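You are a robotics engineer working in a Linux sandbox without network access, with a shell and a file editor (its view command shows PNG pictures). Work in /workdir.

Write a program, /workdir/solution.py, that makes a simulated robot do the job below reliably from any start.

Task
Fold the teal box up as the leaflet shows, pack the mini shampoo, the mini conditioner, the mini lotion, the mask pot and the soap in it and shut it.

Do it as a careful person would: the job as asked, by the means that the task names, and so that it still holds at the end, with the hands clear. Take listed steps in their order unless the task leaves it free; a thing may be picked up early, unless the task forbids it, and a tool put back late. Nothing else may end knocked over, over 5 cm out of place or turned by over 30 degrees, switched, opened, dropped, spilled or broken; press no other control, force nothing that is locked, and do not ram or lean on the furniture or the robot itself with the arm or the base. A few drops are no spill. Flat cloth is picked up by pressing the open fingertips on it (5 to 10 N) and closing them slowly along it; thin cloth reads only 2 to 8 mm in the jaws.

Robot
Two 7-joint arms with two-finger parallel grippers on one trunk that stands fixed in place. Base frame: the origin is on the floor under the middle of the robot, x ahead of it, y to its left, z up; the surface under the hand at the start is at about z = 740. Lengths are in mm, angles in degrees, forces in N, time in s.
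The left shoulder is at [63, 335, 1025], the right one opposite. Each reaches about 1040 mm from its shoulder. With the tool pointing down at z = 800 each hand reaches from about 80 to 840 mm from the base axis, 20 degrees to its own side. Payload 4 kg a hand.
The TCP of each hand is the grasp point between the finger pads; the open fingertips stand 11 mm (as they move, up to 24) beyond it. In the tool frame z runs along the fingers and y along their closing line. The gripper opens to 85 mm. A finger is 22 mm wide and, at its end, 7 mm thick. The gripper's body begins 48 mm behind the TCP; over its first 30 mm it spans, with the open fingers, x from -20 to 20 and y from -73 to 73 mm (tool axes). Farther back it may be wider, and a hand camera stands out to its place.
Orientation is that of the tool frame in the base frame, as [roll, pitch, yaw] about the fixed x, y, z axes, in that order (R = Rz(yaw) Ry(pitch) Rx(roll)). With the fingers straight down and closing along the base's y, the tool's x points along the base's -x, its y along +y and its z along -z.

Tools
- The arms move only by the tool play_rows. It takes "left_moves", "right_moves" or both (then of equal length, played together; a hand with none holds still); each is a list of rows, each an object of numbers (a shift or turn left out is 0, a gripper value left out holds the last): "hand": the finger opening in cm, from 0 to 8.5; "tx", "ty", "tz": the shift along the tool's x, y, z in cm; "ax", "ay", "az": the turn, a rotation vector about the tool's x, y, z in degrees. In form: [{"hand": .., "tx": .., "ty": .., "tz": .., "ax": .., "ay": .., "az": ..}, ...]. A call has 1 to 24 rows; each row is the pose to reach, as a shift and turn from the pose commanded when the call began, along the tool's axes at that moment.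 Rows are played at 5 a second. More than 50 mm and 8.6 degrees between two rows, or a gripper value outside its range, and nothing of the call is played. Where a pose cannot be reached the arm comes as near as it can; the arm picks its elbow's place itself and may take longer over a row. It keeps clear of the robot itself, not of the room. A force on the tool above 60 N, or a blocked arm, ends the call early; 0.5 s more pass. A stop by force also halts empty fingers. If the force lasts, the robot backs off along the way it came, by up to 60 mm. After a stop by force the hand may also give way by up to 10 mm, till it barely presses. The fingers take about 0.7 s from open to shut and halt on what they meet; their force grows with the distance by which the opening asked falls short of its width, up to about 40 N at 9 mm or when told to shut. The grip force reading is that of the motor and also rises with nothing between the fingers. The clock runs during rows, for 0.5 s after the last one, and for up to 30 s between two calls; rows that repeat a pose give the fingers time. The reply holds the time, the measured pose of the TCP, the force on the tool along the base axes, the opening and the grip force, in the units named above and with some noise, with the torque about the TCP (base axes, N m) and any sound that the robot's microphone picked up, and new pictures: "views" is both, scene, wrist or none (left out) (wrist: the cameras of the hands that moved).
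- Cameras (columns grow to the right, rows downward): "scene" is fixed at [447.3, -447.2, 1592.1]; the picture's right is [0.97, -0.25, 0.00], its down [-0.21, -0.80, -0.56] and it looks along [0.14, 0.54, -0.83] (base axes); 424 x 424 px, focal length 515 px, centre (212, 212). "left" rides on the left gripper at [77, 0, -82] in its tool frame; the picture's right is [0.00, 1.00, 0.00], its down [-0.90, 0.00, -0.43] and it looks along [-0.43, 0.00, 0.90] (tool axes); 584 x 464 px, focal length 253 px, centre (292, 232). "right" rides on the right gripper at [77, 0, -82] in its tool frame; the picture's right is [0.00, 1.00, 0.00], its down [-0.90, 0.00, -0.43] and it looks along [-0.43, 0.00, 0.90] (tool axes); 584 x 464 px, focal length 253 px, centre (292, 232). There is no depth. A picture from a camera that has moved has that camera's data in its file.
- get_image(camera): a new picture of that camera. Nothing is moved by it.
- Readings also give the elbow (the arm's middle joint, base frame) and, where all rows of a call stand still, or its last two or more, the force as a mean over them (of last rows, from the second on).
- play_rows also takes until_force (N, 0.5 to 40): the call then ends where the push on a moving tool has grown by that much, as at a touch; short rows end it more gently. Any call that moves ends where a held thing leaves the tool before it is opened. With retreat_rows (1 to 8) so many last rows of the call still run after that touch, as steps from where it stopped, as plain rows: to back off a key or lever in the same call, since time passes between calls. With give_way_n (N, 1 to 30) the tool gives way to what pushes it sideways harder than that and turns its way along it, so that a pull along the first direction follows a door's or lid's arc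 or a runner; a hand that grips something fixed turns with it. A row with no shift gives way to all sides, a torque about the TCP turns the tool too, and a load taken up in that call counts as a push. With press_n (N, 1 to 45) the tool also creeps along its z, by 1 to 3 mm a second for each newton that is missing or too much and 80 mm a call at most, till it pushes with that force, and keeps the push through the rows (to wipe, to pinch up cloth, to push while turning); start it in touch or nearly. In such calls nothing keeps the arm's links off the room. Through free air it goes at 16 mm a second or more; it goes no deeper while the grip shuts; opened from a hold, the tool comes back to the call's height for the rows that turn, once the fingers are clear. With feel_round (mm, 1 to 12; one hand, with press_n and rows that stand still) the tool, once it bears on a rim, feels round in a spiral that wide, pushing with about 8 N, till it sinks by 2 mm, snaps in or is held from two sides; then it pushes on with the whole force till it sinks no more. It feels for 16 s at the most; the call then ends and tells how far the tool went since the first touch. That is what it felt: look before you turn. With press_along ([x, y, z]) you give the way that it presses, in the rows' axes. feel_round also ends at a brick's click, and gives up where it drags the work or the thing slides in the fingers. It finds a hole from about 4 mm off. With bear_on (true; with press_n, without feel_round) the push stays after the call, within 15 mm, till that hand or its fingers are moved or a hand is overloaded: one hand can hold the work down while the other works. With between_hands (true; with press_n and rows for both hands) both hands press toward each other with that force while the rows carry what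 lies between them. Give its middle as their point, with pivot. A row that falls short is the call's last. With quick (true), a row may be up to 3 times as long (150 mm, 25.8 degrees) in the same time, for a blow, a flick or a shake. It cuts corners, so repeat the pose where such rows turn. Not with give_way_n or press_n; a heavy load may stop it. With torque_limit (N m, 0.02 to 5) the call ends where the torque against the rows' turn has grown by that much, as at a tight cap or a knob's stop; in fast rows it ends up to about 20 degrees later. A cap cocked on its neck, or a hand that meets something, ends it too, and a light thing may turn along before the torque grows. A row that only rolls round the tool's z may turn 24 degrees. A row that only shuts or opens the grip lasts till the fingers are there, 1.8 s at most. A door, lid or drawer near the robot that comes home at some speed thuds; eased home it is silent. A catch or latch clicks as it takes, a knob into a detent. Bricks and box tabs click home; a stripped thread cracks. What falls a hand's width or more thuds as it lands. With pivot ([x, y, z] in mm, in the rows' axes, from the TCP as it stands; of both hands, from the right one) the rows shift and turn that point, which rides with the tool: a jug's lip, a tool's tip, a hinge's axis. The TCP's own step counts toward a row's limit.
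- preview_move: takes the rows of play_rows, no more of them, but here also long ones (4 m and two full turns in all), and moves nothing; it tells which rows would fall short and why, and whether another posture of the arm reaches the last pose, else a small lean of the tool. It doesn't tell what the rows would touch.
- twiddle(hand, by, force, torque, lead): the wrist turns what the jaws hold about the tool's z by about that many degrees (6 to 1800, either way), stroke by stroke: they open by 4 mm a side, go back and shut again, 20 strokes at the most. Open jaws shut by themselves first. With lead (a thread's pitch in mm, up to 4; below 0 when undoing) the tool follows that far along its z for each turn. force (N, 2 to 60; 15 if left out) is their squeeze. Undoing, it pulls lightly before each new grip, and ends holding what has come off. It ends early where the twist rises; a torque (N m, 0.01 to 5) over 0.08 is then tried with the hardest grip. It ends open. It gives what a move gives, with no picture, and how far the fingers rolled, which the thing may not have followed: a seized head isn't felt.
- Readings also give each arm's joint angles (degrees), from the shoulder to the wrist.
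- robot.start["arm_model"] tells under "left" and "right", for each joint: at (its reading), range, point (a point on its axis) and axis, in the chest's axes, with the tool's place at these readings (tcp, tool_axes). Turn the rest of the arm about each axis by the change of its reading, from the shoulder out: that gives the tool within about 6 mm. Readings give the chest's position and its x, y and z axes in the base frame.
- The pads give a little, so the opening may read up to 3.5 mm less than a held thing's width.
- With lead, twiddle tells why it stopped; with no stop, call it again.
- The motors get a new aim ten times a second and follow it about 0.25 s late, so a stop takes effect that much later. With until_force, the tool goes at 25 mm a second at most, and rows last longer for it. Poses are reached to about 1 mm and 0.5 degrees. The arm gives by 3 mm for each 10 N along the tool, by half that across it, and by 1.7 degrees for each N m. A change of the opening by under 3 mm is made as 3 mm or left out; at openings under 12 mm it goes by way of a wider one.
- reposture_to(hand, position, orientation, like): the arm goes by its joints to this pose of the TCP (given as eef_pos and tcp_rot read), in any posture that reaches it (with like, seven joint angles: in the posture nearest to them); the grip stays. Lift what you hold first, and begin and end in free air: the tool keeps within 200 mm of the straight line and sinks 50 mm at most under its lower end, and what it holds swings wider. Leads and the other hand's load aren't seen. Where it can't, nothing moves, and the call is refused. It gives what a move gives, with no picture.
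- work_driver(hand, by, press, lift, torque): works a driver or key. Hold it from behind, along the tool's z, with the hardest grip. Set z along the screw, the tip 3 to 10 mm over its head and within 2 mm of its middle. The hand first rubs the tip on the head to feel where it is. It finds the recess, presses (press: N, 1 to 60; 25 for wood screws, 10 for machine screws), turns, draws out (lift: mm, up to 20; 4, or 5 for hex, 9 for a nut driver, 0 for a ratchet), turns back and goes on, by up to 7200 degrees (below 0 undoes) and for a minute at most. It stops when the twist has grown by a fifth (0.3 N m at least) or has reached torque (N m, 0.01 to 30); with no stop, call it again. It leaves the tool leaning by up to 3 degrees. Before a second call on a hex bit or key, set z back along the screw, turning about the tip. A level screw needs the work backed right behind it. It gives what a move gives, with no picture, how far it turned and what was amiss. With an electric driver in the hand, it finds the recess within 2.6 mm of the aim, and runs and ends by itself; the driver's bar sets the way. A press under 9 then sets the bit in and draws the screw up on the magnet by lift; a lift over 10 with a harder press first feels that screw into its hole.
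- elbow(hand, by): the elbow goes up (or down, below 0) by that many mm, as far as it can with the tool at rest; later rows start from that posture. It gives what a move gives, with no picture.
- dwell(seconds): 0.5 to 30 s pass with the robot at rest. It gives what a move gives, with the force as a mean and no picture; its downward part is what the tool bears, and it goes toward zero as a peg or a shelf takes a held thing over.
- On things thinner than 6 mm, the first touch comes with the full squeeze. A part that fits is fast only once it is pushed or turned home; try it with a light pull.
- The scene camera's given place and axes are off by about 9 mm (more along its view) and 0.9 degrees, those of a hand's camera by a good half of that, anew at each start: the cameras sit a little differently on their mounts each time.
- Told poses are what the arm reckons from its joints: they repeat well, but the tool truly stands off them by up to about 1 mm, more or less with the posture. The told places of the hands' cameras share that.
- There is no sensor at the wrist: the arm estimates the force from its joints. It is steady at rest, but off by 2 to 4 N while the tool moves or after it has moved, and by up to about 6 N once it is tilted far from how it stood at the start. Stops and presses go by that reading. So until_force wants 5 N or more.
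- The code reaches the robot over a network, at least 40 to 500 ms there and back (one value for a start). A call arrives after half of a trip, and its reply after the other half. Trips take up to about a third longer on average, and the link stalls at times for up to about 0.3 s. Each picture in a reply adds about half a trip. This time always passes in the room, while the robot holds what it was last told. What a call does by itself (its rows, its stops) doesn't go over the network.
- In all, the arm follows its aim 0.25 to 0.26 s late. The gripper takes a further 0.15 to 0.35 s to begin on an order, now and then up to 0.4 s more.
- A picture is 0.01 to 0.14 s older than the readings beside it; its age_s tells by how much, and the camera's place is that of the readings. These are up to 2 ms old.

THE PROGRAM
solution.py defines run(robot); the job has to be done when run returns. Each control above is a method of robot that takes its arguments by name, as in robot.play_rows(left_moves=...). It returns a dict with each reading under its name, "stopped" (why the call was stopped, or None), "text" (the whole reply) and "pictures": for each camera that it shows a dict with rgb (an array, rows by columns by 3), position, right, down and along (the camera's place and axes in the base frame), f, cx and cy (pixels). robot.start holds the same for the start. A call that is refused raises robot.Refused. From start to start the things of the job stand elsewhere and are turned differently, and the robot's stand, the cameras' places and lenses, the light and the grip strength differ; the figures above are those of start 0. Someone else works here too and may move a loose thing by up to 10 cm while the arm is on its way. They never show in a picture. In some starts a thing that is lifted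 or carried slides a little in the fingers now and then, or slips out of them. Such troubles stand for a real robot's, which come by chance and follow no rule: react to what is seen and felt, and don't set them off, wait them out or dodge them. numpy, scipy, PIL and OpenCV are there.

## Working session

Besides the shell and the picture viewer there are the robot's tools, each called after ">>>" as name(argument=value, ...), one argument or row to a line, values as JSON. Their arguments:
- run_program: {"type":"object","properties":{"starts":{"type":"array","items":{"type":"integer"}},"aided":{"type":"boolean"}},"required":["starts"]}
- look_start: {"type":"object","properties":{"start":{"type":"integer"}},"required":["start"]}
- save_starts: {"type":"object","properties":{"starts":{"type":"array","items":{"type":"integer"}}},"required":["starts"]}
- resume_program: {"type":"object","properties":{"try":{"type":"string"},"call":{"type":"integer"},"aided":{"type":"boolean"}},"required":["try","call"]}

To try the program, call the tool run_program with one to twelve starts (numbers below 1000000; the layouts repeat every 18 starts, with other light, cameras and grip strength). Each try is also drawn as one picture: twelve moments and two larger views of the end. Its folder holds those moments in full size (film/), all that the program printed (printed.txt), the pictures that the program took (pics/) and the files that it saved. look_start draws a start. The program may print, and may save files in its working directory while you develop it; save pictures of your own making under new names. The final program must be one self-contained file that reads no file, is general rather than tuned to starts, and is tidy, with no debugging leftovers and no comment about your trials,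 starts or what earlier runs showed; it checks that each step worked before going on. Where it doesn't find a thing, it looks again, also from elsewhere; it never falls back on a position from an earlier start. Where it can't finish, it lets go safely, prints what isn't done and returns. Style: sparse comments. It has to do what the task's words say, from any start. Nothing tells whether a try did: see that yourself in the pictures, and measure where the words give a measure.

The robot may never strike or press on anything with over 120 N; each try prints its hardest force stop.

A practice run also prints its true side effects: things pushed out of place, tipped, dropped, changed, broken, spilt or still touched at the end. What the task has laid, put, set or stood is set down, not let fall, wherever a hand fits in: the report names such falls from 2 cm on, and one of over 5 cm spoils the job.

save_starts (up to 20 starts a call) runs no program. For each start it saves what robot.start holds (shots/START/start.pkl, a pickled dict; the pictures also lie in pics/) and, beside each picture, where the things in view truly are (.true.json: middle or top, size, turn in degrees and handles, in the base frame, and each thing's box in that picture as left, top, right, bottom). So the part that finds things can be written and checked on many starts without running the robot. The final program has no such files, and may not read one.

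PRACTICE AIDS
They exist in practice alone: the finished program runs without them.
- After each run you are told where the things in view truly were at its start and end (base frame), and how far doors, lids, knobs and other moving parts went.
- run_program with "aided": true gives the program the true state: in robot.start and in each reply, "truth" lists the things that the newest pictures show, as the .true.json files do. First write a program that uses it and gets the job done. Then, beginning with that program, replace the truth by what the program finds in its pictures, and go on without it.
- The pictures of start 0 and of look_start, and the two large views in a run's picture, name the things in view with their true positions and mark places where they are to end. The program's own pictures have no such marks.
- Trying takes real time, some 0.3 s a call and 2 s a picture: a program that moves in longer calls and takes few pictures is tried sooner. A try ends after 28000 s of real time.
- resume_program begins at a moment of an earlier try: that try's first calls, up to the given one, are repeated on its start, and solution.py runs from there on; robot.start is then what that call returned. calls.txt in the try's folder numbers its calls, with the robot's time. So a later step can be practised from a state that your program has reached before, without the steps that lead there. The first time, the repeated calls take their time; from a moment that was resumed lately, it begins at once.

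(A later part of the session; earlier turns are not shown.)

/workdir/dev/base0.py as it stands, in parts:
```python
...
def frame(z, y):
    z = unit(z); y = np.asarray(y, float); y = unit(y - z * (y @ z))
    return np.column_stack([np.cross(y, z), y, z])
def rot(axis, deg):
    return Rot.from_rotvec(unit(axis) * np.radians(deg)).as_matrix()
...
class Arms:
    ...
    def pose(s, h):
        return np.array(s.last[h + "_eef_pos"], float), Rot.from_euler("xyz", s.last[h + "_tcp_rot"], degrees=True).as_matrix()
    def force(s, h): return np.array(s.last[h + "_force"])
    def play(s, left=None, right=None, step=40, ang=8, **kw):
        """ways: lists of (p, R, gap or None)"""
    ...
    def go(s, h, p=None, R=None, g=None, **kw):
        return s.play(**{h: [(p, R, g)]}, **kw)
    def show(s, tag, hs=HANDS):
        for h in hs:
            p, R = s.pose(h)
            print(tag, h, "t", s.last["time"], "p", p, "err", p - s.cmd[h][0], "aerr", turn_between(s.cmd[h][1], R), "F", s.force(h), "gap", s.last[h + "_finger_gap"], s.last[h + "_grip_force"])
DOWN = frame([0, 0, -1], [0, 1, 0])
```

View /workdir/pics/a.png

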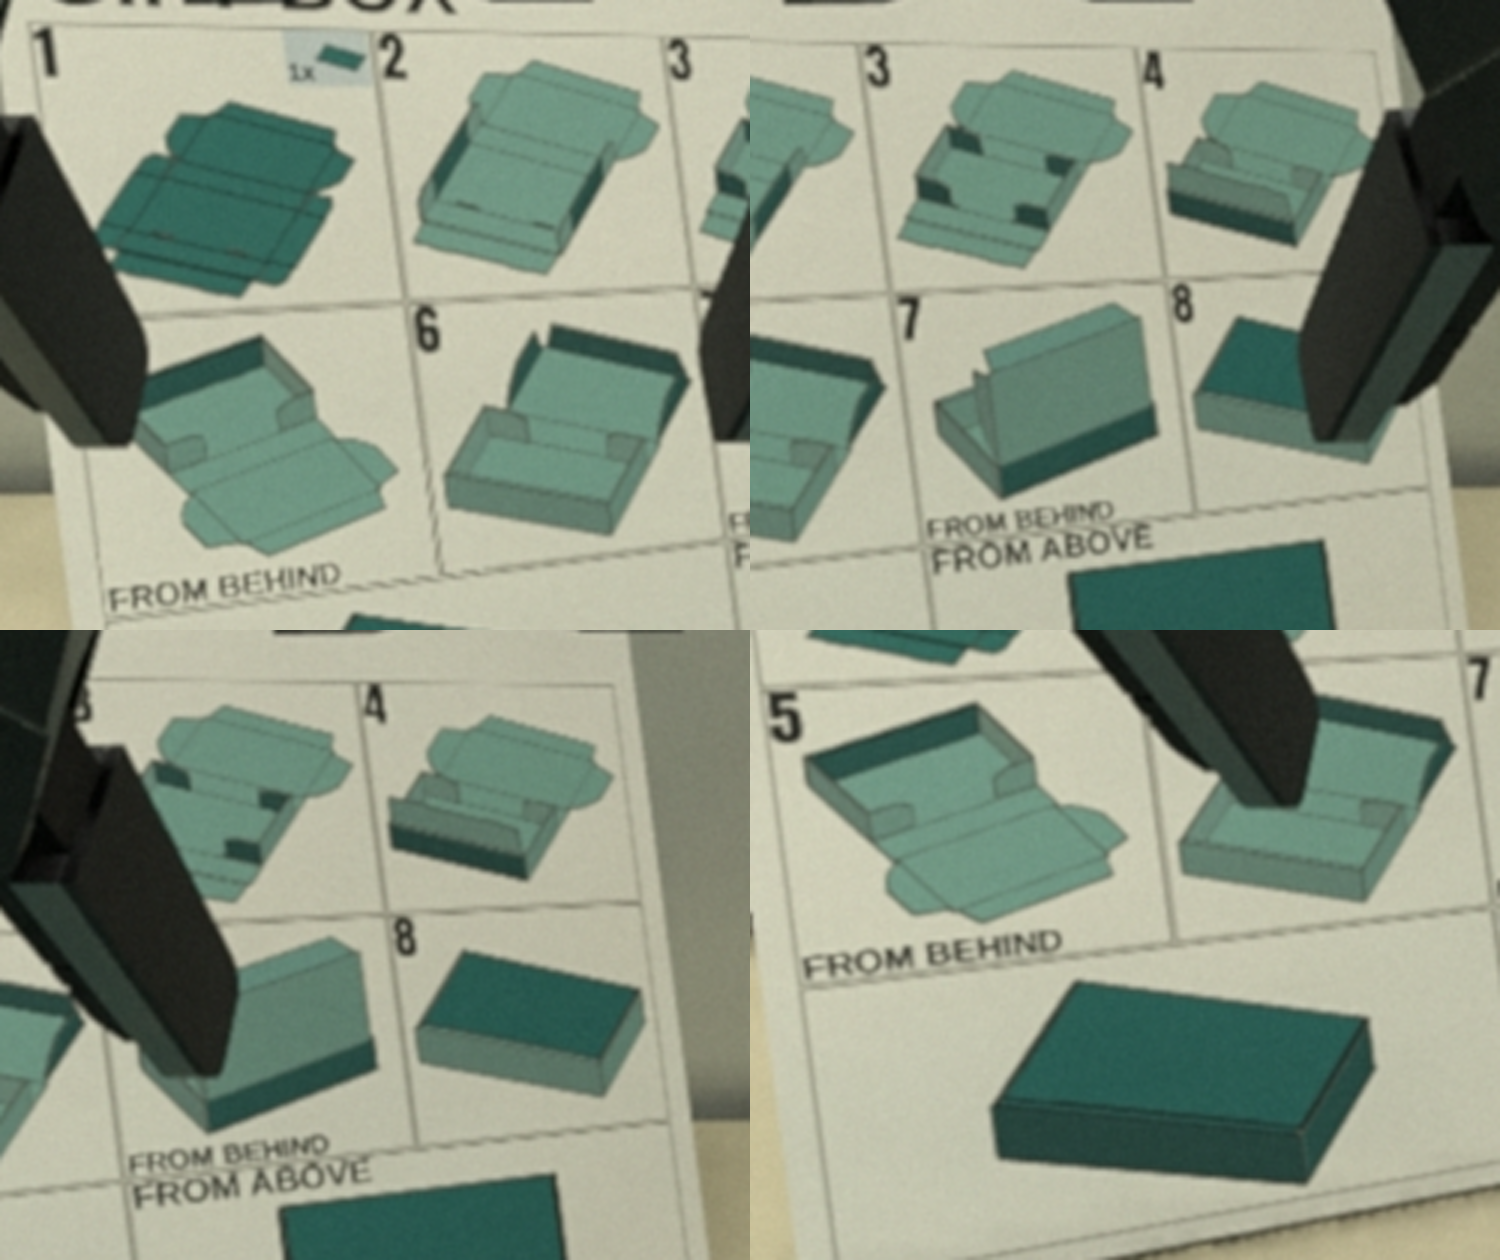

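```bash
cd /workdir/dev && cat >> base0.py <<'EOF'
def truth(r): return {t["name"]: t for t in r.get("truth", [])}
def angles(r):
    return {k[9:]: v["now"] for k, v in sorted(truth(r).items()) if "now" in v}
class Box:
    def __init__(s, x, y, yaw): s.o = np.array([x, y, 740.]); s.R = rot([0, 0, 1], yaw); s.yaw = yaw
    def p(s, x, y, z): return s.o + s.R @ np.array([x, y, z], float)
    def v(s, x, y, z): return s.R @ np.array([x, y, z], float)
def true_box(r):
    b = truth(r)["teal box"]; return Box(b["centre"][0], b["centre"][1], b["yaw"])
def tell(tag, r):
    b = truth(r).get("teal box", {})
    print(tag, b.get("centre"), b.get("yaw"), b.get("tilt"), angles(r))
EOF
cat > e2.py <<'EOF'
def run(robot):
    A = Arms(robot)
    B = true_box(robot.start)
    TIP = 24
    # overhead pictures
    R = rot([0,1,0], 25.5) @ DOWN
    for by in (150, 0):
        c = B.p(0, by, 260)
        p = c - R @ np.array([77, 0, -82.])
        A.go("right", p, R, 85, views="wrist"); A.show("look", ["right"])
    # hold with the left hand
    RL = frame(B.v(0.15, 0.45, -1), B.v(0, -1, 0))
    RR = frame(B.v(0, 0, -1), B.v(0, -1, 0))
    tipR = lambda *a: B.p(*a) - RR[:, 2] * TIP
    tipL = lambda *a: B.p(*a) - RL[:, 2] * TIP
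    A.play(left=[(tipL(0, -50, 150), RL, 0), (tipL(0, -50, 25), RL, 0)], right=[(tipR(185, 20, 150), RR, 0), (tipR(185, 20, 15), RR, 0)], views="both"); A.show("above")
    r = A.go("right", tipR(185, 20, -10), until_force=5); A.show("touch R"); print(r["text"])
    r = robot.dwell(seconds=1); A.last = r; A.show("dwell")
    r = A.go("left", tipL(0, -50, -10), until_force=5); A.show("touch L")
    r = A.play(left=[(None, None, None)] * 5, press_n=15, bear_on=True); A.show("press L"); print(r["text"])
    for z in (0.5, 1, 1.5, 2):
        A.go("right", tipR(185, 20, z)); A.show("z%.1f" % z, ["right"])
    A.go("right", tipR(185, 20, 1))
    for x in (181, 180, 179, 178, 177, 176):
        r = A.go("right", tipR(x, 20, 1)); A.show("x%.1f" % x, ["right"])
    for th in (5, 10, 20, 30, 45, 60, 75, 90):
        t = np.radians(th)
        r = A.go("right", tipR(116.5 + 11 + 48.5 * np.cos(t), 20, 1 + 48.5 * np.sin(t)), step=3, views="scene" if th in (10, 45, 90) else None); A.show("th%d" % th, ["right"]); tell("th", r)
    r = A.go("right", tipR(180, 20, 70), views="both"); tell("free", r)
    r = robot.dwell(seconds=10); tell("later", r)
    r = robot.get_image(camera="right"); tell("later", r)
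EOF
cat base0.py e2.py > ../solution.py
```

```text
(no output)
```

>>> run_program(
  starts=[1],
  aided=true,
)

```text
start 1: the program ran to its end; ended at 49 s after 29 calls; force stops 0; side effects: gift pack is still touched; picture: runs/004_start1/film.png
truly, at the start (base frame, mm): teal box middle [515.0, -22.0, 741.0], turned 178.0 degrees; mini shampoo middle [609.0, 354.0, 750.0], turned 163.0 degrees; teal box inside top [515.0, -23.0, 743.0], turned 178.0 degrees; mini conditioner middle [510.0, 297.0, 750.0], turned 169.0 degrees; mini lotion middle [466.0, -476.0, 750.0], turned -17.0 degrees; mask pot middle [331.0, 176.0, 751.0], turned 122.0 degrees; soap middle [395.0, -389.0, 750.0], turned -13.0 degrees; teal box lid middle [507.0, -221.0, 741.0], turned to 0.0 degrees (shut 90.0, open 0.0); teal box back wall middle [511.0, -124.0, 741.0], turned to -0.0 degrees (shut 90.0, open 0.0); teal box lid flap middle [503.0, -313.0, 741.0], turned to 0.0 degrees (shut 90.0, open 0.0); teal box inner wall middle [521.0, 138.0, 741.0], turned to -0.0 degrees (shut 90.0, open 0.0); teal box right lid wing middle [375.0, -219.0, 741.0], turned to 0.0 degrees (shut 90.0, open 0.0); teal box left lid wing middle [638.0, -229.0, 741.0], turned to 0.0 degrees (shut 90.0, open 0.0); teal box wall top middle [520.0, 110.0, 741.0], turned to -0.0 degrees (shut 90.0, open 0.0); teal box right back ear middle [369.0, -118.0, 741.0], turned to 0.0 degrees (shut 90.0, open 0.0); teal box left back ear middle [653.0, -129.0, 741.0], turned to 0.0 degrees (shut 90.0, open 0.0)
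truly, at the end (base frame, mm): teal box middle [516.0, -25.0, 741.0], turned 178.0 degrees; teal box inside top [516.0, -27.0, 743.0], turned 178.0 degrees; mini conditioner middle [510.0, 297.0, 750.0], turned 169.0 degrees; mini lotion middle [466.0, -476.0, 750.0], turned -17.0 degrees; mask pot middle [331.0, 176.0, 751.0], turned 122.0 degrees; soap middle [395.0, -389.0, 750.0], turned -13.0 degrees; teal box front wall middle [520.0, 77.0, 742.0], turned to 0.0 degrees (shut 90.0, open 0.0); teal box wall top middle [521.0, 106.0, 742.0], turned to -0.0 degrees (shut 90.0, open 0.0); teal box right side middle [374.0, -20.0, 742.0], turned to 0.5 degrees (shut 90.0, open 0.0); teal box inner wall middle [522.0, 134.0, 742.0], turned to -0.0 degrees (shut 90.0, open 0.0); teal box right back ear middle [371.0, -122.0, 742.0], turned to 0.0 degrees (shut 90.0, open 0.0); teal box left front ear middle [662.0, 73.0, 742.0], turned to 0.0 degrees (shut 90.0, open 0.0); teal box right front ear middle [378.0, 82.0, 742.0], turned to 0.0 degrees (shut 90.0, open 0.0); teal box left side middle [658.0, -30.0, 741.0], turned to 0.0 degrees (shut 90.0, open 0.0); teal box back wall middle [513.0, -127.0, 741.0], turned to 0.0 degrees (shut 90.0, open 0.0); teal box right lid wing middle [378.0, -223.0, 742.0], turned to 0.0 degrees (shut 90.0, open 0.0)
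truly, parts that move: teal box lid turns from 90 (shut) to 0 (open) degrees: 0 at the start, 0 to 0 on the way, 0 at the end; teal box back wall turns from 90 (shut) to 0 (open) degrees: -0 at the start, -0 to -0 on the way, 0 at the end; teal box lid flap turns from 90 (shut) to 0 (open) degrees: 0 at the start, 0 to 0 on the way, 0 at the end; teal box inner wall turns from 90 (shut) to 0 (open) degrees: -0 at the start, -0 to -0 on the way, -0 at the end; teal box right lid wing turns from 90 (shut) to 0 (open) degrees: 0 at the start, 0 to 0 on the way, 0 at the end; teal box left lid wing turns from 90 (shut) to 0 (open) degrees: 0 at the start, 0 to 0 on the way, 0 at the end; teal box wall top turns from 90 (shut) to 0 (open) degrees: -0 at the start, -0 to -0 on the way, -0 at the end; teal box right back ear turns from 90 (shut) to 0 (open) degrees: 0 at the start, 0 to 0 on the way, 0 at the end
ht t 29.1 p [344.8 -35.9 789.4] err [-0.1  0.2  0.1] aerr [ 0.  -0.1  0. ] F [1.  0.3 0.4] gap 0.0 25.1
th [516.0, -25.0, 741.0] 178.0 0 {'back wall': 0.0, 'front wall': 0.0, 'inner wall': -0.0, 'left front ear': 0.0, 'left side': 0.0, 'right back ear': 0.0, 'right front ear': 0.0, 'right lid wing': 0.0, 'right side': 0.5, 'wall top': -0.0}
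th45 right t 30.9 p [352.7 -36.3 799.2] err [ 0.1  0.  -0.1] aerr [-0.1 -0.   0. ] F [-0.6 -0.2  0.4] gap 0.0 24.8
th [516.0, -25.0, 741.0] 178.0 0 {'back wall': 0.0, 'front wall': 0.0, 'inner wall': -0.0, 'left front ear': 0.0, 'left side': 0.0, 'right back ear': 0.0, 'right front ear': 0.0, 'right lid wing': 0.0, 'right side': 0.5, 'wall top': -0.0}
th60 right t 32.7 p [362.7 -36.7 807.4] err [ 0.1 -0.   0.4] aerr [-0.1 -0.   0. ] F [-0.7  0.2 -0.7] gap 0.0 24.7
th [516.0, -25.0, 741.0] 178.0 0 {'back wall': 0.0, 'front wall': 0.0, 'inner wall': -0.0, 'left front ear': 0.0, 'left side': 0.0, 'right back ear': 0.0, 'right front ear': 0.0, 'right lid wing': 0.0, 'right side': 0.5, 'wall top': -0.0}
th75 right t 34.4 p [373.9 -37.1 812. ] err [-0.4  0.   0.2] aerr [0. 0. 0.] F [ 0.1  0.  -0.6] gap 0.0 24.4
th [516.0, -25.0, 741.0] 178.0 0 {'back wall': 0.0, 'front wall': 0.0, 'inner wall': -0.0, 'left front ear': 0.0, 'left side': 0.0, 'right back ear': 0.0, 'right front ear': 0.0, 'right lid wing': 0.0, 'right side': 0.5, 'wall top': -0.0}
th90 right t 36.2 p [386.7 -37.1 813.9] err [-0.2  0.4  0.4] aerr [-0.1 -0.   0. ] F [-0.7 -0.1 -1.2] gap 0.0 24.6
th [516.0, -25.0, 741.0] 178.0 0 {'back wall': 0.0, 'front wall': 0.0, 'inner wall': -0.0, 'left back ear': 0.0, 'left front ear': 0.0, 'left side': 0.0, 'right back ear': 0.0, 'right front ear': 0.0, 'right lid wing': 0.0, 'right side': 0.5, 'wall top': -0.0}
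free [516.0, -25.0, 741.0] 178.0 0 {'back wall': 0.0, 'front wall': 0.0, 'inner wall': -0.0, 'left front ear': 0.0, 'left side': 0.0, 'right back ear': 0.0, 'right front ear': 0.0, 'right lid wing': 0.0, 'right side': 0.5, 'wall top': -0.0}
later [516.0, -25.0, 741.0] 178.0 0 {'back wall': 0.0, 'front wall': 0.0, 'inner wall': -0.0, 'left front ear': 0.0, 'left side': 0.0, 'right back ear': 0.0, 'right front ear': 0.0, 'right lid wing': 0.0, 'right side': 0.5, 'wall top': -0.0}
later [516.0, -25.0, 741.0] 178.0 0 {'back wall': 0.0, 'front wall': 0.0, 'inner wall': -0.0, 'left front ear': 0.0, 'left side': 0.0, 'right back ear': 0.0, 'right front ear': 0.0, 'right lid wing': 0.0, 'right side': 0.5, 'wall top': -0.0}
```

```bash
cd /workdir/runs/004_start1; grep -v "^th \[" printed.txt | cut -c1-220 | grep -v "^left_\|^right_\|^chest"; ls pics
```

```text
look right t 1.5 p [ 543.8 -171.4  892.5] err [-0.2  0.5 -0.3] aerr [-0.2  0.4  0. ] F [-1.5  0.3  0.7] gap 85.2 0.1
look right t 3.1 p [549.1 -22.8 892.3] err [-0.1 -0.8 -0.5] aerr [0.1 0.2 0.2] F [-1.3 -0.4 -0.5] gap 85.2 0.1
above left t 6.4 p [519.9  37.2 786.2] err [-0.4 -0.4 -0.5] aerr [ 0.1  0.2 -0.2] F [-0.3 -0.4 -2.7] gap 0.0 25.2
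above right t 6.4 p [329.3 -35.4 779.1] err [-0.1  0.1  0.1] aerr [-0.   0.  -0.1] F [-0.3  0.9  0.3] gap 0.0 24.9
STOP stopped in row 1 (right hand): the force on the tool changed by as much as was asked; the commanded pose now lies on the row's line, as far along as the tool got
touch R left t 8.5 p [520.1  37.4 786.6] err [-0.2 -0.2 -0.1] aerr [ 0.1  0.1 -0.2] F [-0.1 -0.3 -2.5] gap 0.0 24.7
touch R right t 8.5 p [329.3 -35.5 763.4] err [0. 0. 0.] aerr [0. 0. 0.] F [-0.4 -0.4  0. ] gap 0.0 25.1
time: 8.5
right joints allow a turn about the tool's z of: [360.0, -110.0]
stopped in row 1 (right hand): the force on the tool changed by as much as was asked; the commanded pose now lies on the row's line, as far along as the tool got
dwell left t 10.2 p [520.1  37.4 786.6] err [-0.2 -0.2 -0.1] aerr [ 0.1  0.1 -0.2] F [-0.1 -0.2 -2.8] gap 0.0 25.0
dwell right t 10.2 p [329.4 -35.4 763.4] err [0.1 0.1 0. ] aerr [0. 0. 0.] F [-0.2 -0.3 -0.4] gap 0.0 25.4
STOP stopped in row 1 (left hand): the force on the tool changed by as much as was asked; the commanded pose now lies on the row's line, as far along as the tool got
touch L left t 12.1 p [520.5  37.3 768.5] err [0. 0. 0.] aerr [0. 0. 0.] F [-0.3  0.1  0.4] gap 0.0 25.2
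touch L right t 12.1 p [329.4 -35.3 763.4] err [0.1 0.2 0. ] aerr [0. 0. 0.] F [-0.1 -0.1 -0.5] gap 0.0 25.1
press L left t 13.8 p [521.2  35.  767.4] err [0. 0. 0.] aerr [0. 0. 0.] F [-0.8  5.2 14.5] gap 0.0 24.9
press L right t 13.8 p [329.2 -35.3 763.4] err [-0.1  0.2  0. ] aerr [ 0.  -0.1  0. ] F [-0.2 -0.1 -0.8] gap 0.0 24.6
time: 13.8
left joints allow a turn about the tool's z of: [60.0, -360.0]
z0.5 right t 14.7 p [329.  -35.4 764.7] err [-0.4  0.1  0.2] aerr [ 0.  -0.1  0. ] F [-0.2 -0.5 -0.9] gap 0.0 24.9
z1.0 right t 15.7 p [328.9 -35.4 764.6] err [-0.5  0.1 -0.4] aerr [ 0.  -0.1  0. ] F [-0.2 -0.5 -1. ] gap 0.0 24.8
z1.5 right t 16.6 p [328.9 -35.1 765.6] err [-0.5  0.4  0.1] aerr [ 0.  -0.1  0. ] F [-0.3 -0.7 -0.8] gap 0.0 24.3
z2.0 right t 17.6 p [329.7 -35.4 765.7] err [ 0.3  0.1 -0.3] aerr [ 0.  -0.1  0. ] F [-0.2 -0.6 -0.8] gap 0.0 24.8
x181.0 right t 19.4 p [333.  -35.4 764.9] err [-0.4  0.3 -0.1] aerr [-0.1 -0.   0.1] F [-1.  -0.1 -1.2] gap 0.0 25.1
x180.0 right t 20.4 p [334.4 -34.9 765.2] err [-0.   0.8  0.2] aerr [ 0.  -0.1  0.1] F [-1.5 -0.1 -1.2] gap 0.0 25.2
x179.0 right t 21.3 p [335.  -35.5 765.1] err [-0.4  0.2  0.1] aerr [ 0.  -0.1  0. ] F [-1.5  0.  -1.4] gap 0.0 24.5
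x178.0 right t 22.2 p [336.2 -35.  765.4] err [-0.2  0.8  0.4] aerr [ 0.  -0.   0.1] F [-2.3 -0.5 -1. ] gap 0.0 24.8
x177.0 right t 23.1 p [336.3 -35.1 765.4] err [-1.1  0.7  0.4] aerr [-0.1 -0.   0. ] F [-3.5  0.2 -1.2] gap 0.0 21.3
x176.0 right t 24.1 p [336.6 -35.4 765.4] err [-1.8  0.4  0.4] aerr [ 0.1  0.2 -0. ] F [-5.7 -0.3 -0.4] gap 0.0 21.3
th5 right t 25.2 p [337.  -35.9 768. ] err [-1.6 -0.  -1.2] aerr [ 0.1  0.2 -0.1] F [-5.2 -0.2 -1.8] gap 0.0 21.0
th10 right t 26.3 p [339.6 -35.7 773.4] err [ 0.5  0.2 -0. ] aerr [ 0.  -0.1  0. ] F [-1.4  0.1 -0.4] gap 0.0 25.0
th20 right t 27.8 p [341.2 -35.6 782. ] err [-0.1  0.3  0.4] aerr [-0.  -0.   0.1] F [-0.4  0.1 -0.4] gap 0.0 24.9
th30 right t 29.1 p [344.8 -35.9 789.4] err [-0.1  0.2  0.1] aerr [ 0.  -0.1  0. ] F [1.  0.3 0.4] gap 0.0 25.1
th45 right t 30.9 p [352.7 -36.3 799.2] err [ 0.1  0.  -0.1] aerr [-0.1 -0.   0. ] F [-0.6 -0.2  0.4] gap 0.0 24.8
th60 right t 32.7 p [362.7 -36.7 807.4] err [ 0.1 -0.   0.4] aerr [-0.1 -0.   0. ] F [-0.7  0.2 -0.7] gap 0.0 24.7
th75 right t 34.4 p [373.9 -37.1 812. ] err [-0.4  0.   0.2] aerr [0. 0. 0.] F [ 0.1  0.  -0.6] gap 0.0 24.4
th90 right t 36.2 p [386.7 -37.1 813.9] err [-0.2  0.4  0.4] aerr [-0.1 -0.   0. ] F [-0.7 -0.1 -1.2] gap 0.0 24.6
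free [516.0, -25.0, 741.0] 178.0 0 {'back wall': 0.0, 'front wall': 0.0, 'inner wall': -0.0, 'left front ear': 0.0, 'left side': 0.0, 'right back ear': 0.0, 'right front ear': 0.0, 'right lid wing': 0.0, 'right side': 0.
later [516.0, -25.0, 741.0] 178.0 0 {'back wall': 0.0, 'front wall': 0.0, 'inner wall': -0.0, 'left front ear': 0.0, 'left side': 0.0, 'right back ear': 0.0, 'right front ear': 0.0, 'right lid wing': 0.0, 'right side': 0
later [516.0, -25.0, 741.0] 178.0 0 {'back wall': 0.0, 'front wall': 0.0, 'inner wall': -0.0, 'left front ear': 0.0, 'left side': 0.0, 'right back ear': 0.0, 'right front ear': 0.0, 'right lid wing': 0.0, 'right side': 0
000_left.json
000_left.png
000_right.json
000_right.png
000_scene.json
000_scene.png
001_right.json
001_right.png
002_right.json
002_right.png
003_left.json
003_left.png
003_right.json
003_right.png
003_scene.json
003_scene.png
023_scene.json
023_scene.png
026_scene.json
026_scene.png
029_scene.json
029_scene.png
030_right.json
030_right.png
030_scene.json
030_scene.png
033_right.json
033_right.png
```

View /workdir/runs/004_start1/film.png

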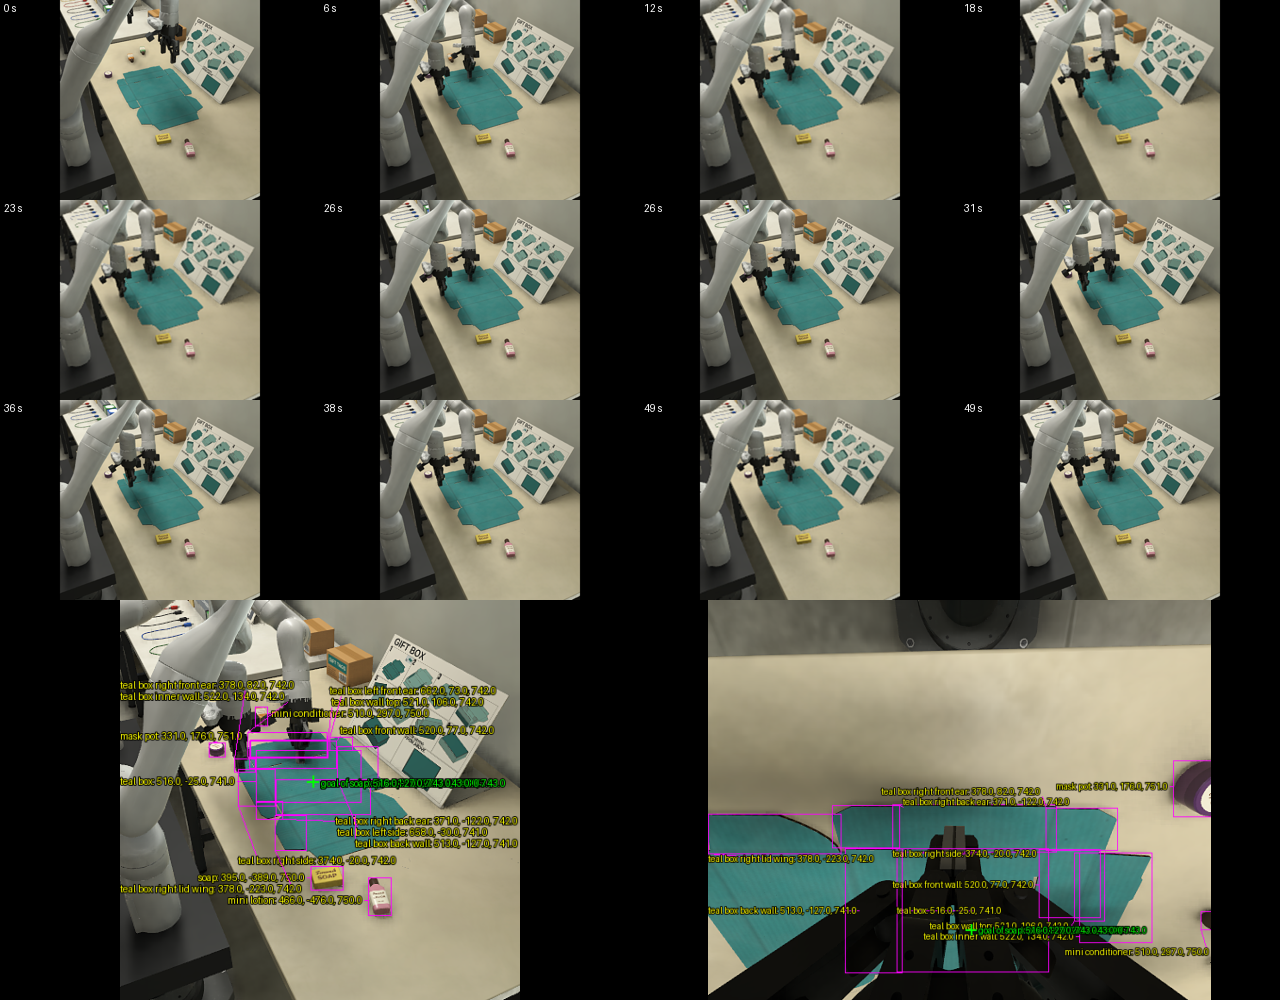

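```bash
cd /workdir/runs/004_start1; grep "^th \[" printed.txt | cut -c1-320 | head -3; cat > /workdir/dev/rect.py <<'EOF'
import cv2, numpy as np, json, sys
def load(path):
    d = json.load(open(path + '.json')); d['bgr'] = cv2.imread(path + '.png'); return d
def rect(d, o, yaw, z, xs=(-190, 190), ys=(-210, 340), s=2.5):
    X, Y = np.meshgrid(np.arange(xs[0], xs[1], 1 / s), np.arange(ys[1], ys[0], -1 / s))
    a = np.radians(yaw)
    P = np.stack([o[0] + X * np.cos(a) - Y * np.sin(a), o[1] + X * np.sin(a) + Y * np.cos(a), np.full_like(X, z)], -1) - np.array(d['position'])
    w = P @ np.array(d['along'])
    u = d['cx'] + d['f'] * (P @ np.array(d['right'])) / w; v = d['cy'] + d['f'] * (P @ np.array(d['down'])) / w
    return cv2.remap(d['bgr'], (u - .5).astype(np.float32), (v - .5).astype(np.float32), cv2.INTER_CUBIC)
EOF
cd /workdir/dev; python3 -c "
from rect import *
d=load('/workdir/shots/0/pics/000_scene')
a=rect(d,(552,200),-173,743)
d=load('/workdir/runs/004_start1/pics/002_right')
b=rect(d,(515,-22),178,743)
cv2.imwrite('/workdir/pics/a.png',np.hstack([a,b]))
"
```

```text
th [516.0, -24.0, 741.0] 178.0 0 {'back wall': 0.0, 'front wall': 0.0, 'inner wall': -0.0, 'left front ear': 0.0, 'left side': 0.0, 'right back ear': 0.0, 'right front ear': 0.0, 'right lid wing': 0.0, 'right side': 2.9, 'wall top': -0.0}
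th [516.0, -25.0, 741.0] 178.0 0 {'back wall': 0.0, 'front wall': 0.0, 'inner wall': -0.0, 'left front ear': 0.0, 'left side': 0.0, 'right back ear': 0.0, 'right front ear': 0.0, 'right lid wing': 0.0, 'right side': 0.5, 'wall top': -0.0}
th [516.0, -25.0, 741.0] 178.0 0 {'back wall': 0.0, 'front wall': 0.0, 'inner wall': -0.0, 'left front ear': 0.0, 'left side': 0.0, 'right back ear': 0.0, 'right front ear': 0.0, 'right lid wing': 0.0, 'right side': 0.5, 'wall top': -0.0}
```

View /workdir/pics/a.png

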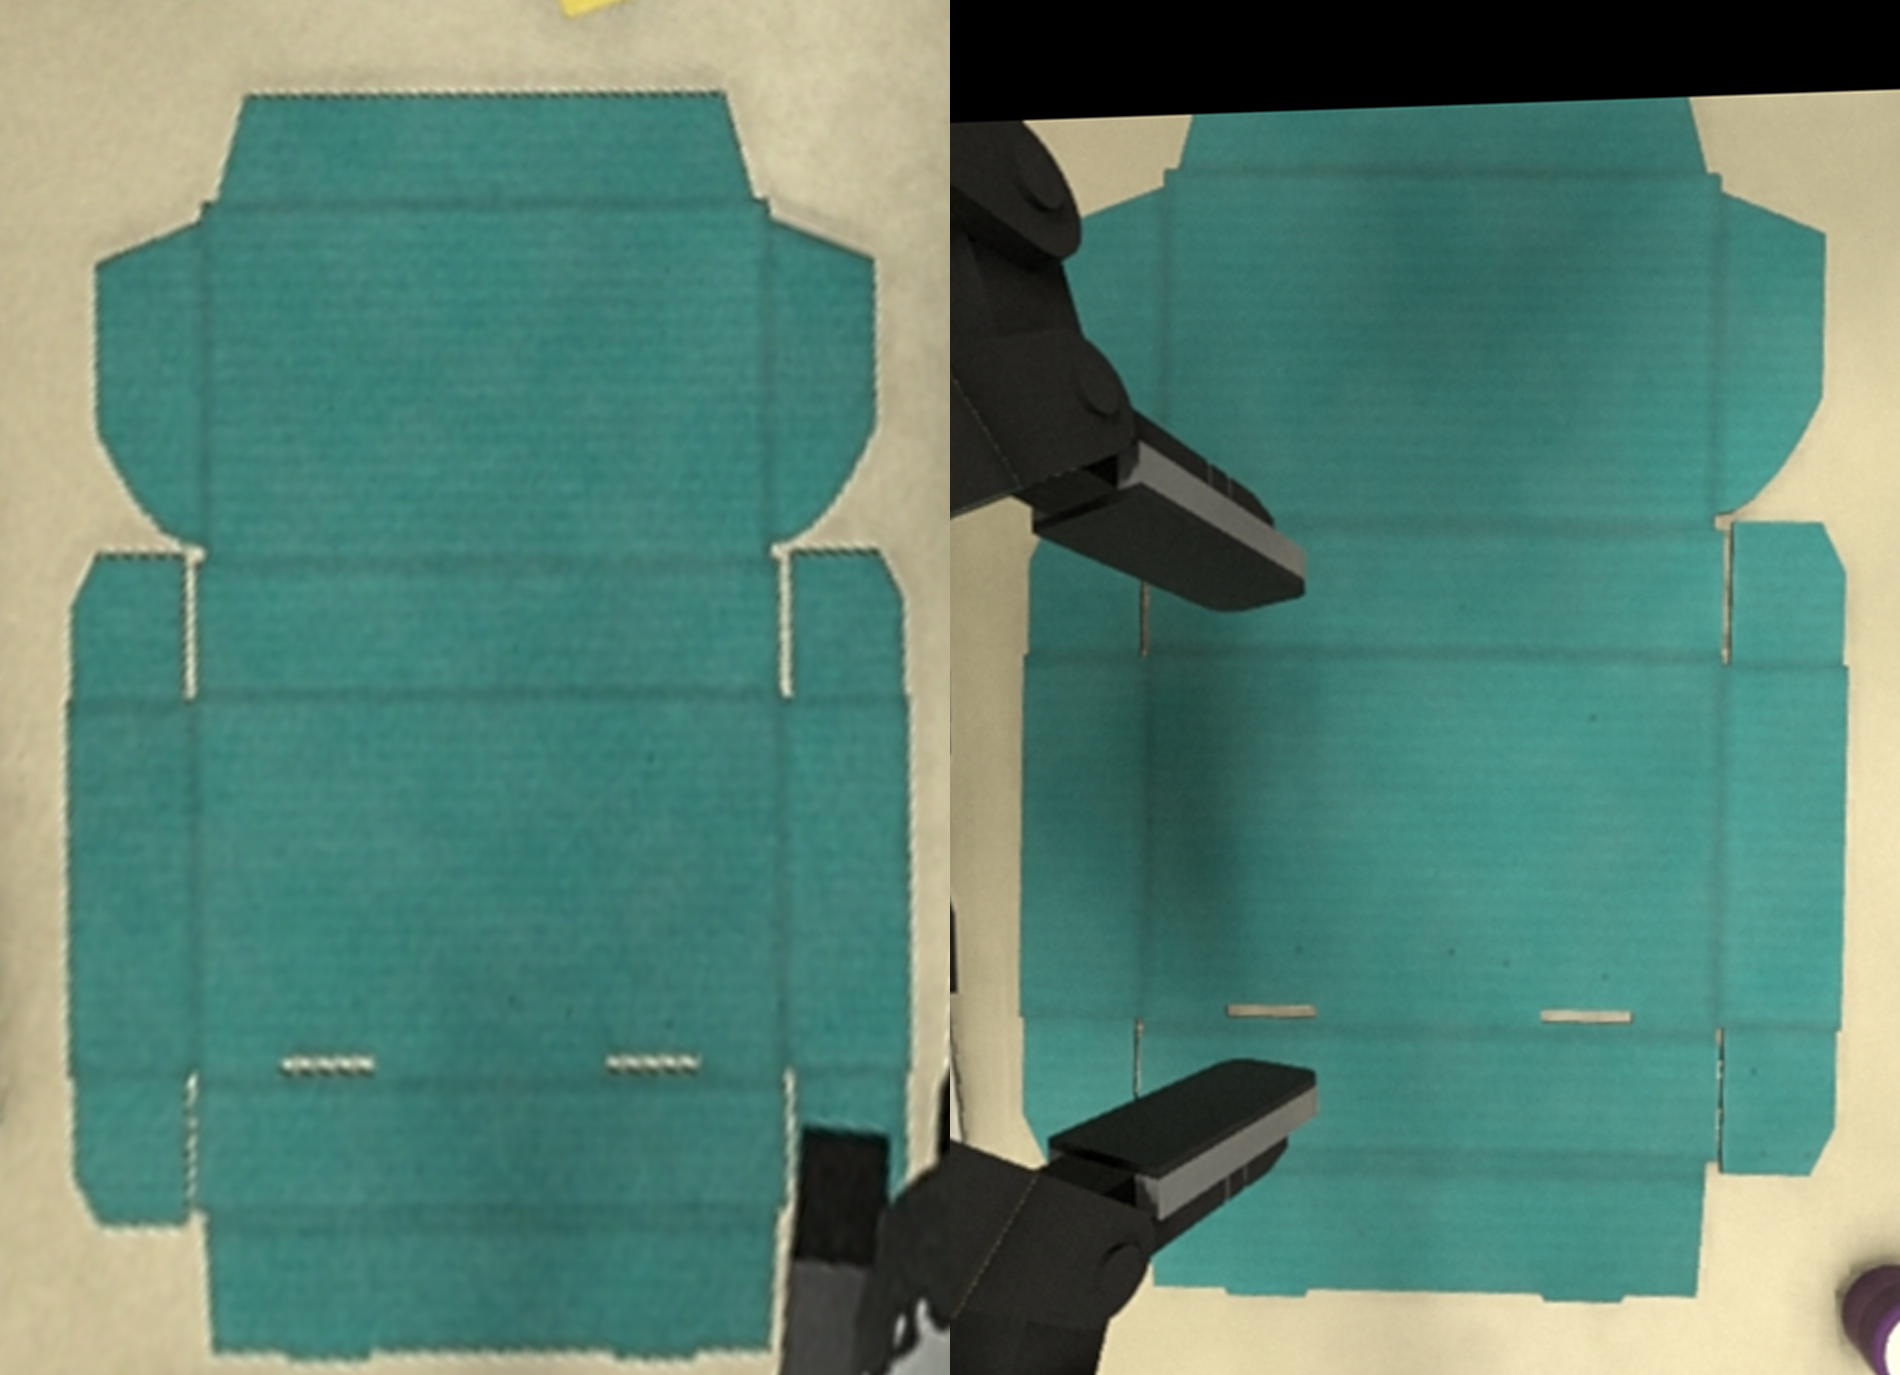

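```bash
cd /workdir/dev && cat > e3.py <<'EOF'
def run(robot):
    A = Arms(robot)
    B = true_box(robot.start)
    TIP = 23.5
    RL = frame(B.v(0.15, 0.45, -1), B.v(0, -1, 0))
    RR = frame(B.v(0, 0, -1), B.v(0, -1, 0))
    tipR = lambda *a: B.p(*a) - RR[:, 2] * TIP
    tipL = lambda *a: B.p(*a) - RL[:, 2] * TIP
    A.play(left=[(tipL(0, -50, 150), RL, 0), (tipL(0, -50, 15), RL, 0)], right=[(tipR(185, 20, 150), RR, 0), (tipR(185, 20, 15), RR, 0)], views="both")
    r = A.go("left", tipL(0, -50, -10), until_force=5)
    p = A.pose("left")[0]
    A.go("left", p + [0, 0, -4]); A.show("hold", ["left"])
    def st(tag):
        r = A.last; a = angles(r); b = truth(r)["teal box"]
        q = B.R.T @ (A.pose("right")[0] + RR[:, 2] * TIP - B.o)
        print(tag, "t", r["time"], "tip", q, "F", B.R.T @ A.force("right"), "FL", A.force("left"), "side", a.get("right side"), b["centre"], b["tilt"])
    A.go("right", tipR(185, 20, 0)); st("down")
    A.go("right", tipR(175.5, 20, 0), step=3); st("push")
    def arc(ths, r=48):
        return [(tipR(116.5 + 11 + r * np.cos(np.radians(t)), 20, r * np.sin(np.radians(t))), RR, None) for t in ths]
    for ths in ([5, 10, 15], [20, 25, 30], [37, 45], [52, 60], [70, 80, 90]):
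        A.play(right=arc(ths)); st("th%d" % ths[-1])
    robot.get_image(camera="right")
    A.go("right", tipR(180, 20, 50)); st("free")
    A.last = robot.dwell(seconds=10); st("later")
    for x in (127, 117, 107, 97):
        A.go("right", tipR(185, 20, 20 if x < 110 else 30))
        A.go("right", tipR(x, 20, 20 if x < 110 else 30), step=10); st("x%d" % x)
        A.go("right", tipR(185, 20, 30), step=10); st("free")
        A.last = robot.dwell(seconds=10); st("later")
    A.go("right", tipR(185, 20, 100), views="both")
EOF
cat base0.py e3.py > ../solution.py
```

```text
(no output)
```

>>> run_program(
  starts=[1],
  aided=true,
)

```text
start 1: the program ran to its end; ended at 95 s after 30 calls; force stops 0; side effects: gift pack is still touched; picture: runs/005_start1/film.png
truly, at the start (base frame, mm): teal box middle [515.0, -22.0, 741.0], turned 178.0 degrees; mini shampoo middle [609.0, 354.0, 750.0], turned 163.0 degrees; teal box inside top [515.0, -23.0, 743.0], turned 178.0 degrees; mini conditioner middle [510.0, 297.0, 750.0], turned 169.0 degrees; mini lotion middle [466.0, -476.0, 750.0], turned -17.0 degrees; mask pot middle [331.0, 176.0, 751.0], turned 122.0 degrees; soap middle [395.0, -389.0, 750.0], turned -13.0 degrees; teal box lid middle [507.0, -221.0, 741.0], turned to 0.0 degrees (shut 90.0, open 0.0); teal box back wall middle [511.0, -124.0, 741.0], turned to -0.0 degrees (shut 90.0, open 0.0); teal box lid flap middle [503.0, -313.0, 741.0], turned to 0.0 degrees (shut 90.0, open 0.0); teal box inner wall middle [521.0, 138.0, 741.0], turned to -0.0 degrees (shut 90.0, open 0.0); teal box right lid wing middle [375.0, -219.0, 741.0], turned to 0.0 degrees (shut 90.0, open 0.0); teal box left lid wing middle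 [638.0, -229.0, 741.0], turned to 0.0 degrees (shut 90.0, open 0.0); teal box wall top middle [520.0, 110.0, 741.0], turned to -0.0 degrees (shut 90.0, open 0.0); teal box right back ear middle [369.0, -118.0, 741.0], turned to 0.0 degrees (shut 90.0, open 0.0); teal box left back ear middle [653.0, -129.0, 741.0], turned to 0.0 degrees (shut 90.0, open 0.0)
truly, at the end (base frame, mm): teal box middle [517.0, -22.0, 741.0], turned 178.0 degrees; mini shampoo middle [609.0, 354.0, 750.0], turned 163.0 degrees; teal box inside top [517.0, -24.0, 743.0], turned 178.0 degrees; mini conditioner middle [510.0, 297.0, 750.0], turned 169.0 degrees; mini lotion middle [466.0, -476.0, 750.0], turned -17.0 degrees; mask pot middle [331.0, 176.0, 751.0], turned 122.0 degrees; soap middle [395.0, -389.0, 750.0], turned -13.0 degrees; teal box front wall middle [520.0, 80.0, 741.0], turned to 0.0 degrees (shut 90.0, open 0.0); teal box wall top middle [521.0, 109.0, 741.0], turned to -0.0 degrees (shut 90.0, open 0.0); teal box inner wall middle [522.0, 138.0, 741.0], turned to -0.0 degrees (shut 90.0, open 0.0); teal box right side middle [375.0, -18.0, 742.0], turned to 0.8 degrees (shut 90.0, open 0.0); teal box left front ear middle [662.0, 76.0, 742.0], turned to 0.0 degrees (shut 90.0, open 0.0); teal box right front ear middle [379.0, 85.0, 742.0], turned to -0.0 degrees (shut 90.0, open 0.0); teal box right back ear middle [372.0, -119.0, 742.0], turned to 0.0 degrees (shut 90.0, open 0.0); teal box left side middle [659.0, -26.0, 741.0], turned to 0.0 degrees (shut 90.0, open 0.0); teal box back wall middle [514.0, -124.0, 741.0], turned to 0.0 degrees (shut 90.0, open 0.0)
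truly, parts that move: teal box lid turns from 90 (shut) to 0 (open) degrees: 0 at the start, 0 to 0 on the way, 0 at the end; teal box back wall turns from 90 (shut) to 0 (open) degrees: -0 at the start, -0 to -0 on the way, 0 at the end; teal box lid flap turns from 90 (shut) to 0 (open) degrees: 0 at the start, 0 to 0 on the way, 0 at the end; teal box inner wall turns from 90 (shut) to 0 (open) degrees: -0 at the start, -0 to -0 on the way, -0 at the end; teal box right lid wing turns from 90 (shut) to 0 (open) degrees: 0 at the start, 0 to 0 on the way, 0 at the end; teal box left lid wing turns from 90 (shut) to 0 (open) degrees: 0 at the start, 0 to 0 on the way, 0 at the end; teal box wall top turns from 90 (shut) to 0 (open) degrees: -0 at the start, -0 to -0 on the way, -0 at the end; teal box right back ear turns from 90 (shut) to 0 (open) degrees: 0 at the start, 0 to 0 on the way, 0 at the end
STOP stopped in row 1 (left hand): the force on the tool changed by as much as was asked; the commanded pose now lies on the row's line, as far along as the tool got
hold left t 6.4 p [520.6  37.3 767.6] err [0.1 0.3 3. ] aerr [-0.  -0.1  0. ] F [-2.   0.5  4.7] gap 0.0 24.8
down t 7.3 tip [184.2  20.3   0. ] F [0.7 0.9 0.1] FL [-1.9  0.5  4.8] side 0.0 [515.0, -22.0, 741.0] 0
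push t 8.9 tip [177.2  21.1   0.2] F [5.  1.3 0. ] FL [0.2 0.5 4.2] side -0.0 [517.0, -22.0, 741.0] 0
th15 t 11.0 tip [174.4  19.9  11.9] F [ 0.8  0.9 -0.7] FL [0.8 0.4 4.1] side 0.9 [517.0, -22.0, 741.0] 0
th30 t 12.3 tip [168.9  19.7  24.6] F [ 1.8  0.8 -0.8] FL [1.  0.5 4. ] side 0.9 [517.0, -22.0, 741.0] 0
th45 t 13.5 tip [162.   20.4  33.3] F [ 1.6  1.  -0.4] FL [0.9 0.4 3.9] side 0.9 [517.0, -22.0, 741.0] 0
th60 t 14.6 tip [151.5  20.   41.8] F [1.3 1.4 0.7] FL [0.8 0.3 4. ] side 0.9 [517.0, -22.0, 741.0] 0
th90 t 15.9 tip [127.9  20.1  46.9] F [ 1.3 -0.5  0.2] FL [0.8 0.5 3.9] side 0.9 [517.0, -22.0, 741.0] 0
free t 17.4 tip [179.6  20.7  49.4] F [-0.4  0.8 -0.6] FL [0.9 0.3 4.1] side 0.9 [517.0, -22.0, 741.0] 0
later t 28.1 tip [180.5  20.1  49.7] F [-0.3  0.7 -0.6] FL [0.8 0.3 4. ] side 0.9 [517.0, -22.0, 741.0] 0
x127 t 31.0 tip [126.9  20.1  29.6] F [ 1.  -0.8  0.4] FL [0.7 0.3 4. ] side 0.9 [517.0, -22.0, 741.0] 0
free t 32.9 tip [185.5  20.2  29.3] F [ 0.7  0.1 -0.2] FL [0.6 0.3 4. ] side 0.9 [517.0, -22.0, 741.0] 0
later t 43.7 tip [185.4  20.4  29.4] F [ 0.4  0.2 -0.3] FL [0.5 0.2 4.1] side 0.8 [517.0, -22.0, 741.0] 0
x117 t 46.8 tip [117.1  20.6  29.8] F [ 0.3  0.  -1.3] FL [0.4 0.4 4.1] side 0.8 [517.0, -22.0, 741.0] 0
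free t 48.9 tip [185.5  19.9  29.7] F [-0.3  0.2  0. ] FL [0.5 0.1 4. ] side 0.8 [517.0, -22.0, 741.0] 0
later t 59.6 tip [185.3  20.   29.8] F [-0.2  0.3  0. ] FL [0.4 0.3 4. ] side 0.8 [517.0, -22.0, 741.0] 0
x107 t 62.9 tip [106.9  20.1  19.8] F [ 0.7  0.4 -0.5] FL [0.2 0.2 4. ] side 0.8 [517.0, -22.0, 741.0] 0
free t 65.3 tip [185.2  20.4  29.6] F [ 0.3 -0.3 -0.2] FL [0.4 0.2 4. ] side 0.8 [517.0, -22.0, 741.0] 0
later t 76.0 tip [185.1  20.5  29.6] F [ 0.3 -0.3 -0.2] FL [0.4 0.4 4. ] side 0.8 [517.0, -22.0, 741.0] 0
x97 t 79.5 tip [97.4 19.9 19.6] F [ 1.3 -0.6  0.5] FL [0.3 0.4 4. ] side 0.8 [517.0, -22.0, 741.0] 0
free t 82.0 tip [184.9  19.9  30. ] F [ 0.2 -0.5  0.3] FL [0.4 0.3 4.1] side 0.8 [517.0, -22.0, 741.0] 0
later t 92.7 tip [184.9  20.2  29.8] F [ 0.1 -0.5  0.2] FL [0.2 0.3 4. ] side 0.8 [517.0, -22.0, 741.0] 0
```

```bash
cd /workdir/dev && cat > e4.py <<'EOF'
def run(robot):
    A = Arms(robot)
    B = true_box(robot.start)
    RL = frame(B.v(0.15, 0.45, -1), B.v(0, -1, 0))
    tipL = lambda *a: B.p(*a) - RL[:, 2] * 23.5
    A.play(left=[(tipL(-30, -50, 150), RL, 0), (tipL(-30, -50, 15), RL, 0)], right=[(B.p(185, 20, 150), None, None)], views="both")
    r = A.go("left", tipL(-30, -50, -10), until_force=5)
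    p = A.pose("left")[0]
    A.go("left", p + [0, 0, -9]); A.show("hold", ["left"])
    def trial(name, RR, gap, off, push, r=48):
        # off: contact point in the tool frame
        off = np.array(off, float)
        def st(tag):
            r = A.last; a = angles(r); b = truth(r)["teal box"]
            p, R = A.pose("right")
            q = B.R.T @ (p + R @ off - B.o)
            print(name, tag, "tip", q, "F", B.R.T @ A.force("right"), "FL", A.force("left"), "side", a.get("right side"), b["centre"])
        at = lambda *a: B.p(*a) - RR @ off
        A.go("right", at(175, 20, 60), RR, gap)
        A.go("right", at(175, 20, 8), RR, gap)
        A.go("right", at(175, 20, -10), until_force=5); st("touch")
        z0 = (A.pose("right")[0] + RR @ off)[2] - 740 + 0.5
        A.go("right", at(167.5 - push, 20, z0), step=3); st("push")
        for t in (3, 6, 10, 15):
            A.go("right", at(116.5 + (51 - push) * np.cos(np.radians(t)), 20, z0 + 51 * np.sin(np.radians(t)))); st("th%d" % t)
        A.go("right", at(175, 20, 15)); A.go("right", at(175, 20, 60)); st("free")
    trial("side", frame(B.v(0, 0, -1), B.v(0, -1, 0)), 0, [11, 0, 23.5] if 0 else [-11, 0, 23.5], 5)
    trial("outer", frame(B.v(0, 0, -1), B.v(-1, 0, 0)), 0, [0, 7, 23.5], 5)
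    trial("inner", frame(B.v(-0.1, 0, -1), B.v(-1, 0, 0)), 85, [0, -42.5, 11], 5)
    A.go("right", views="both")
EOF
cat base0.py e4.py > ../solution.py
```

```text
(no output)
```

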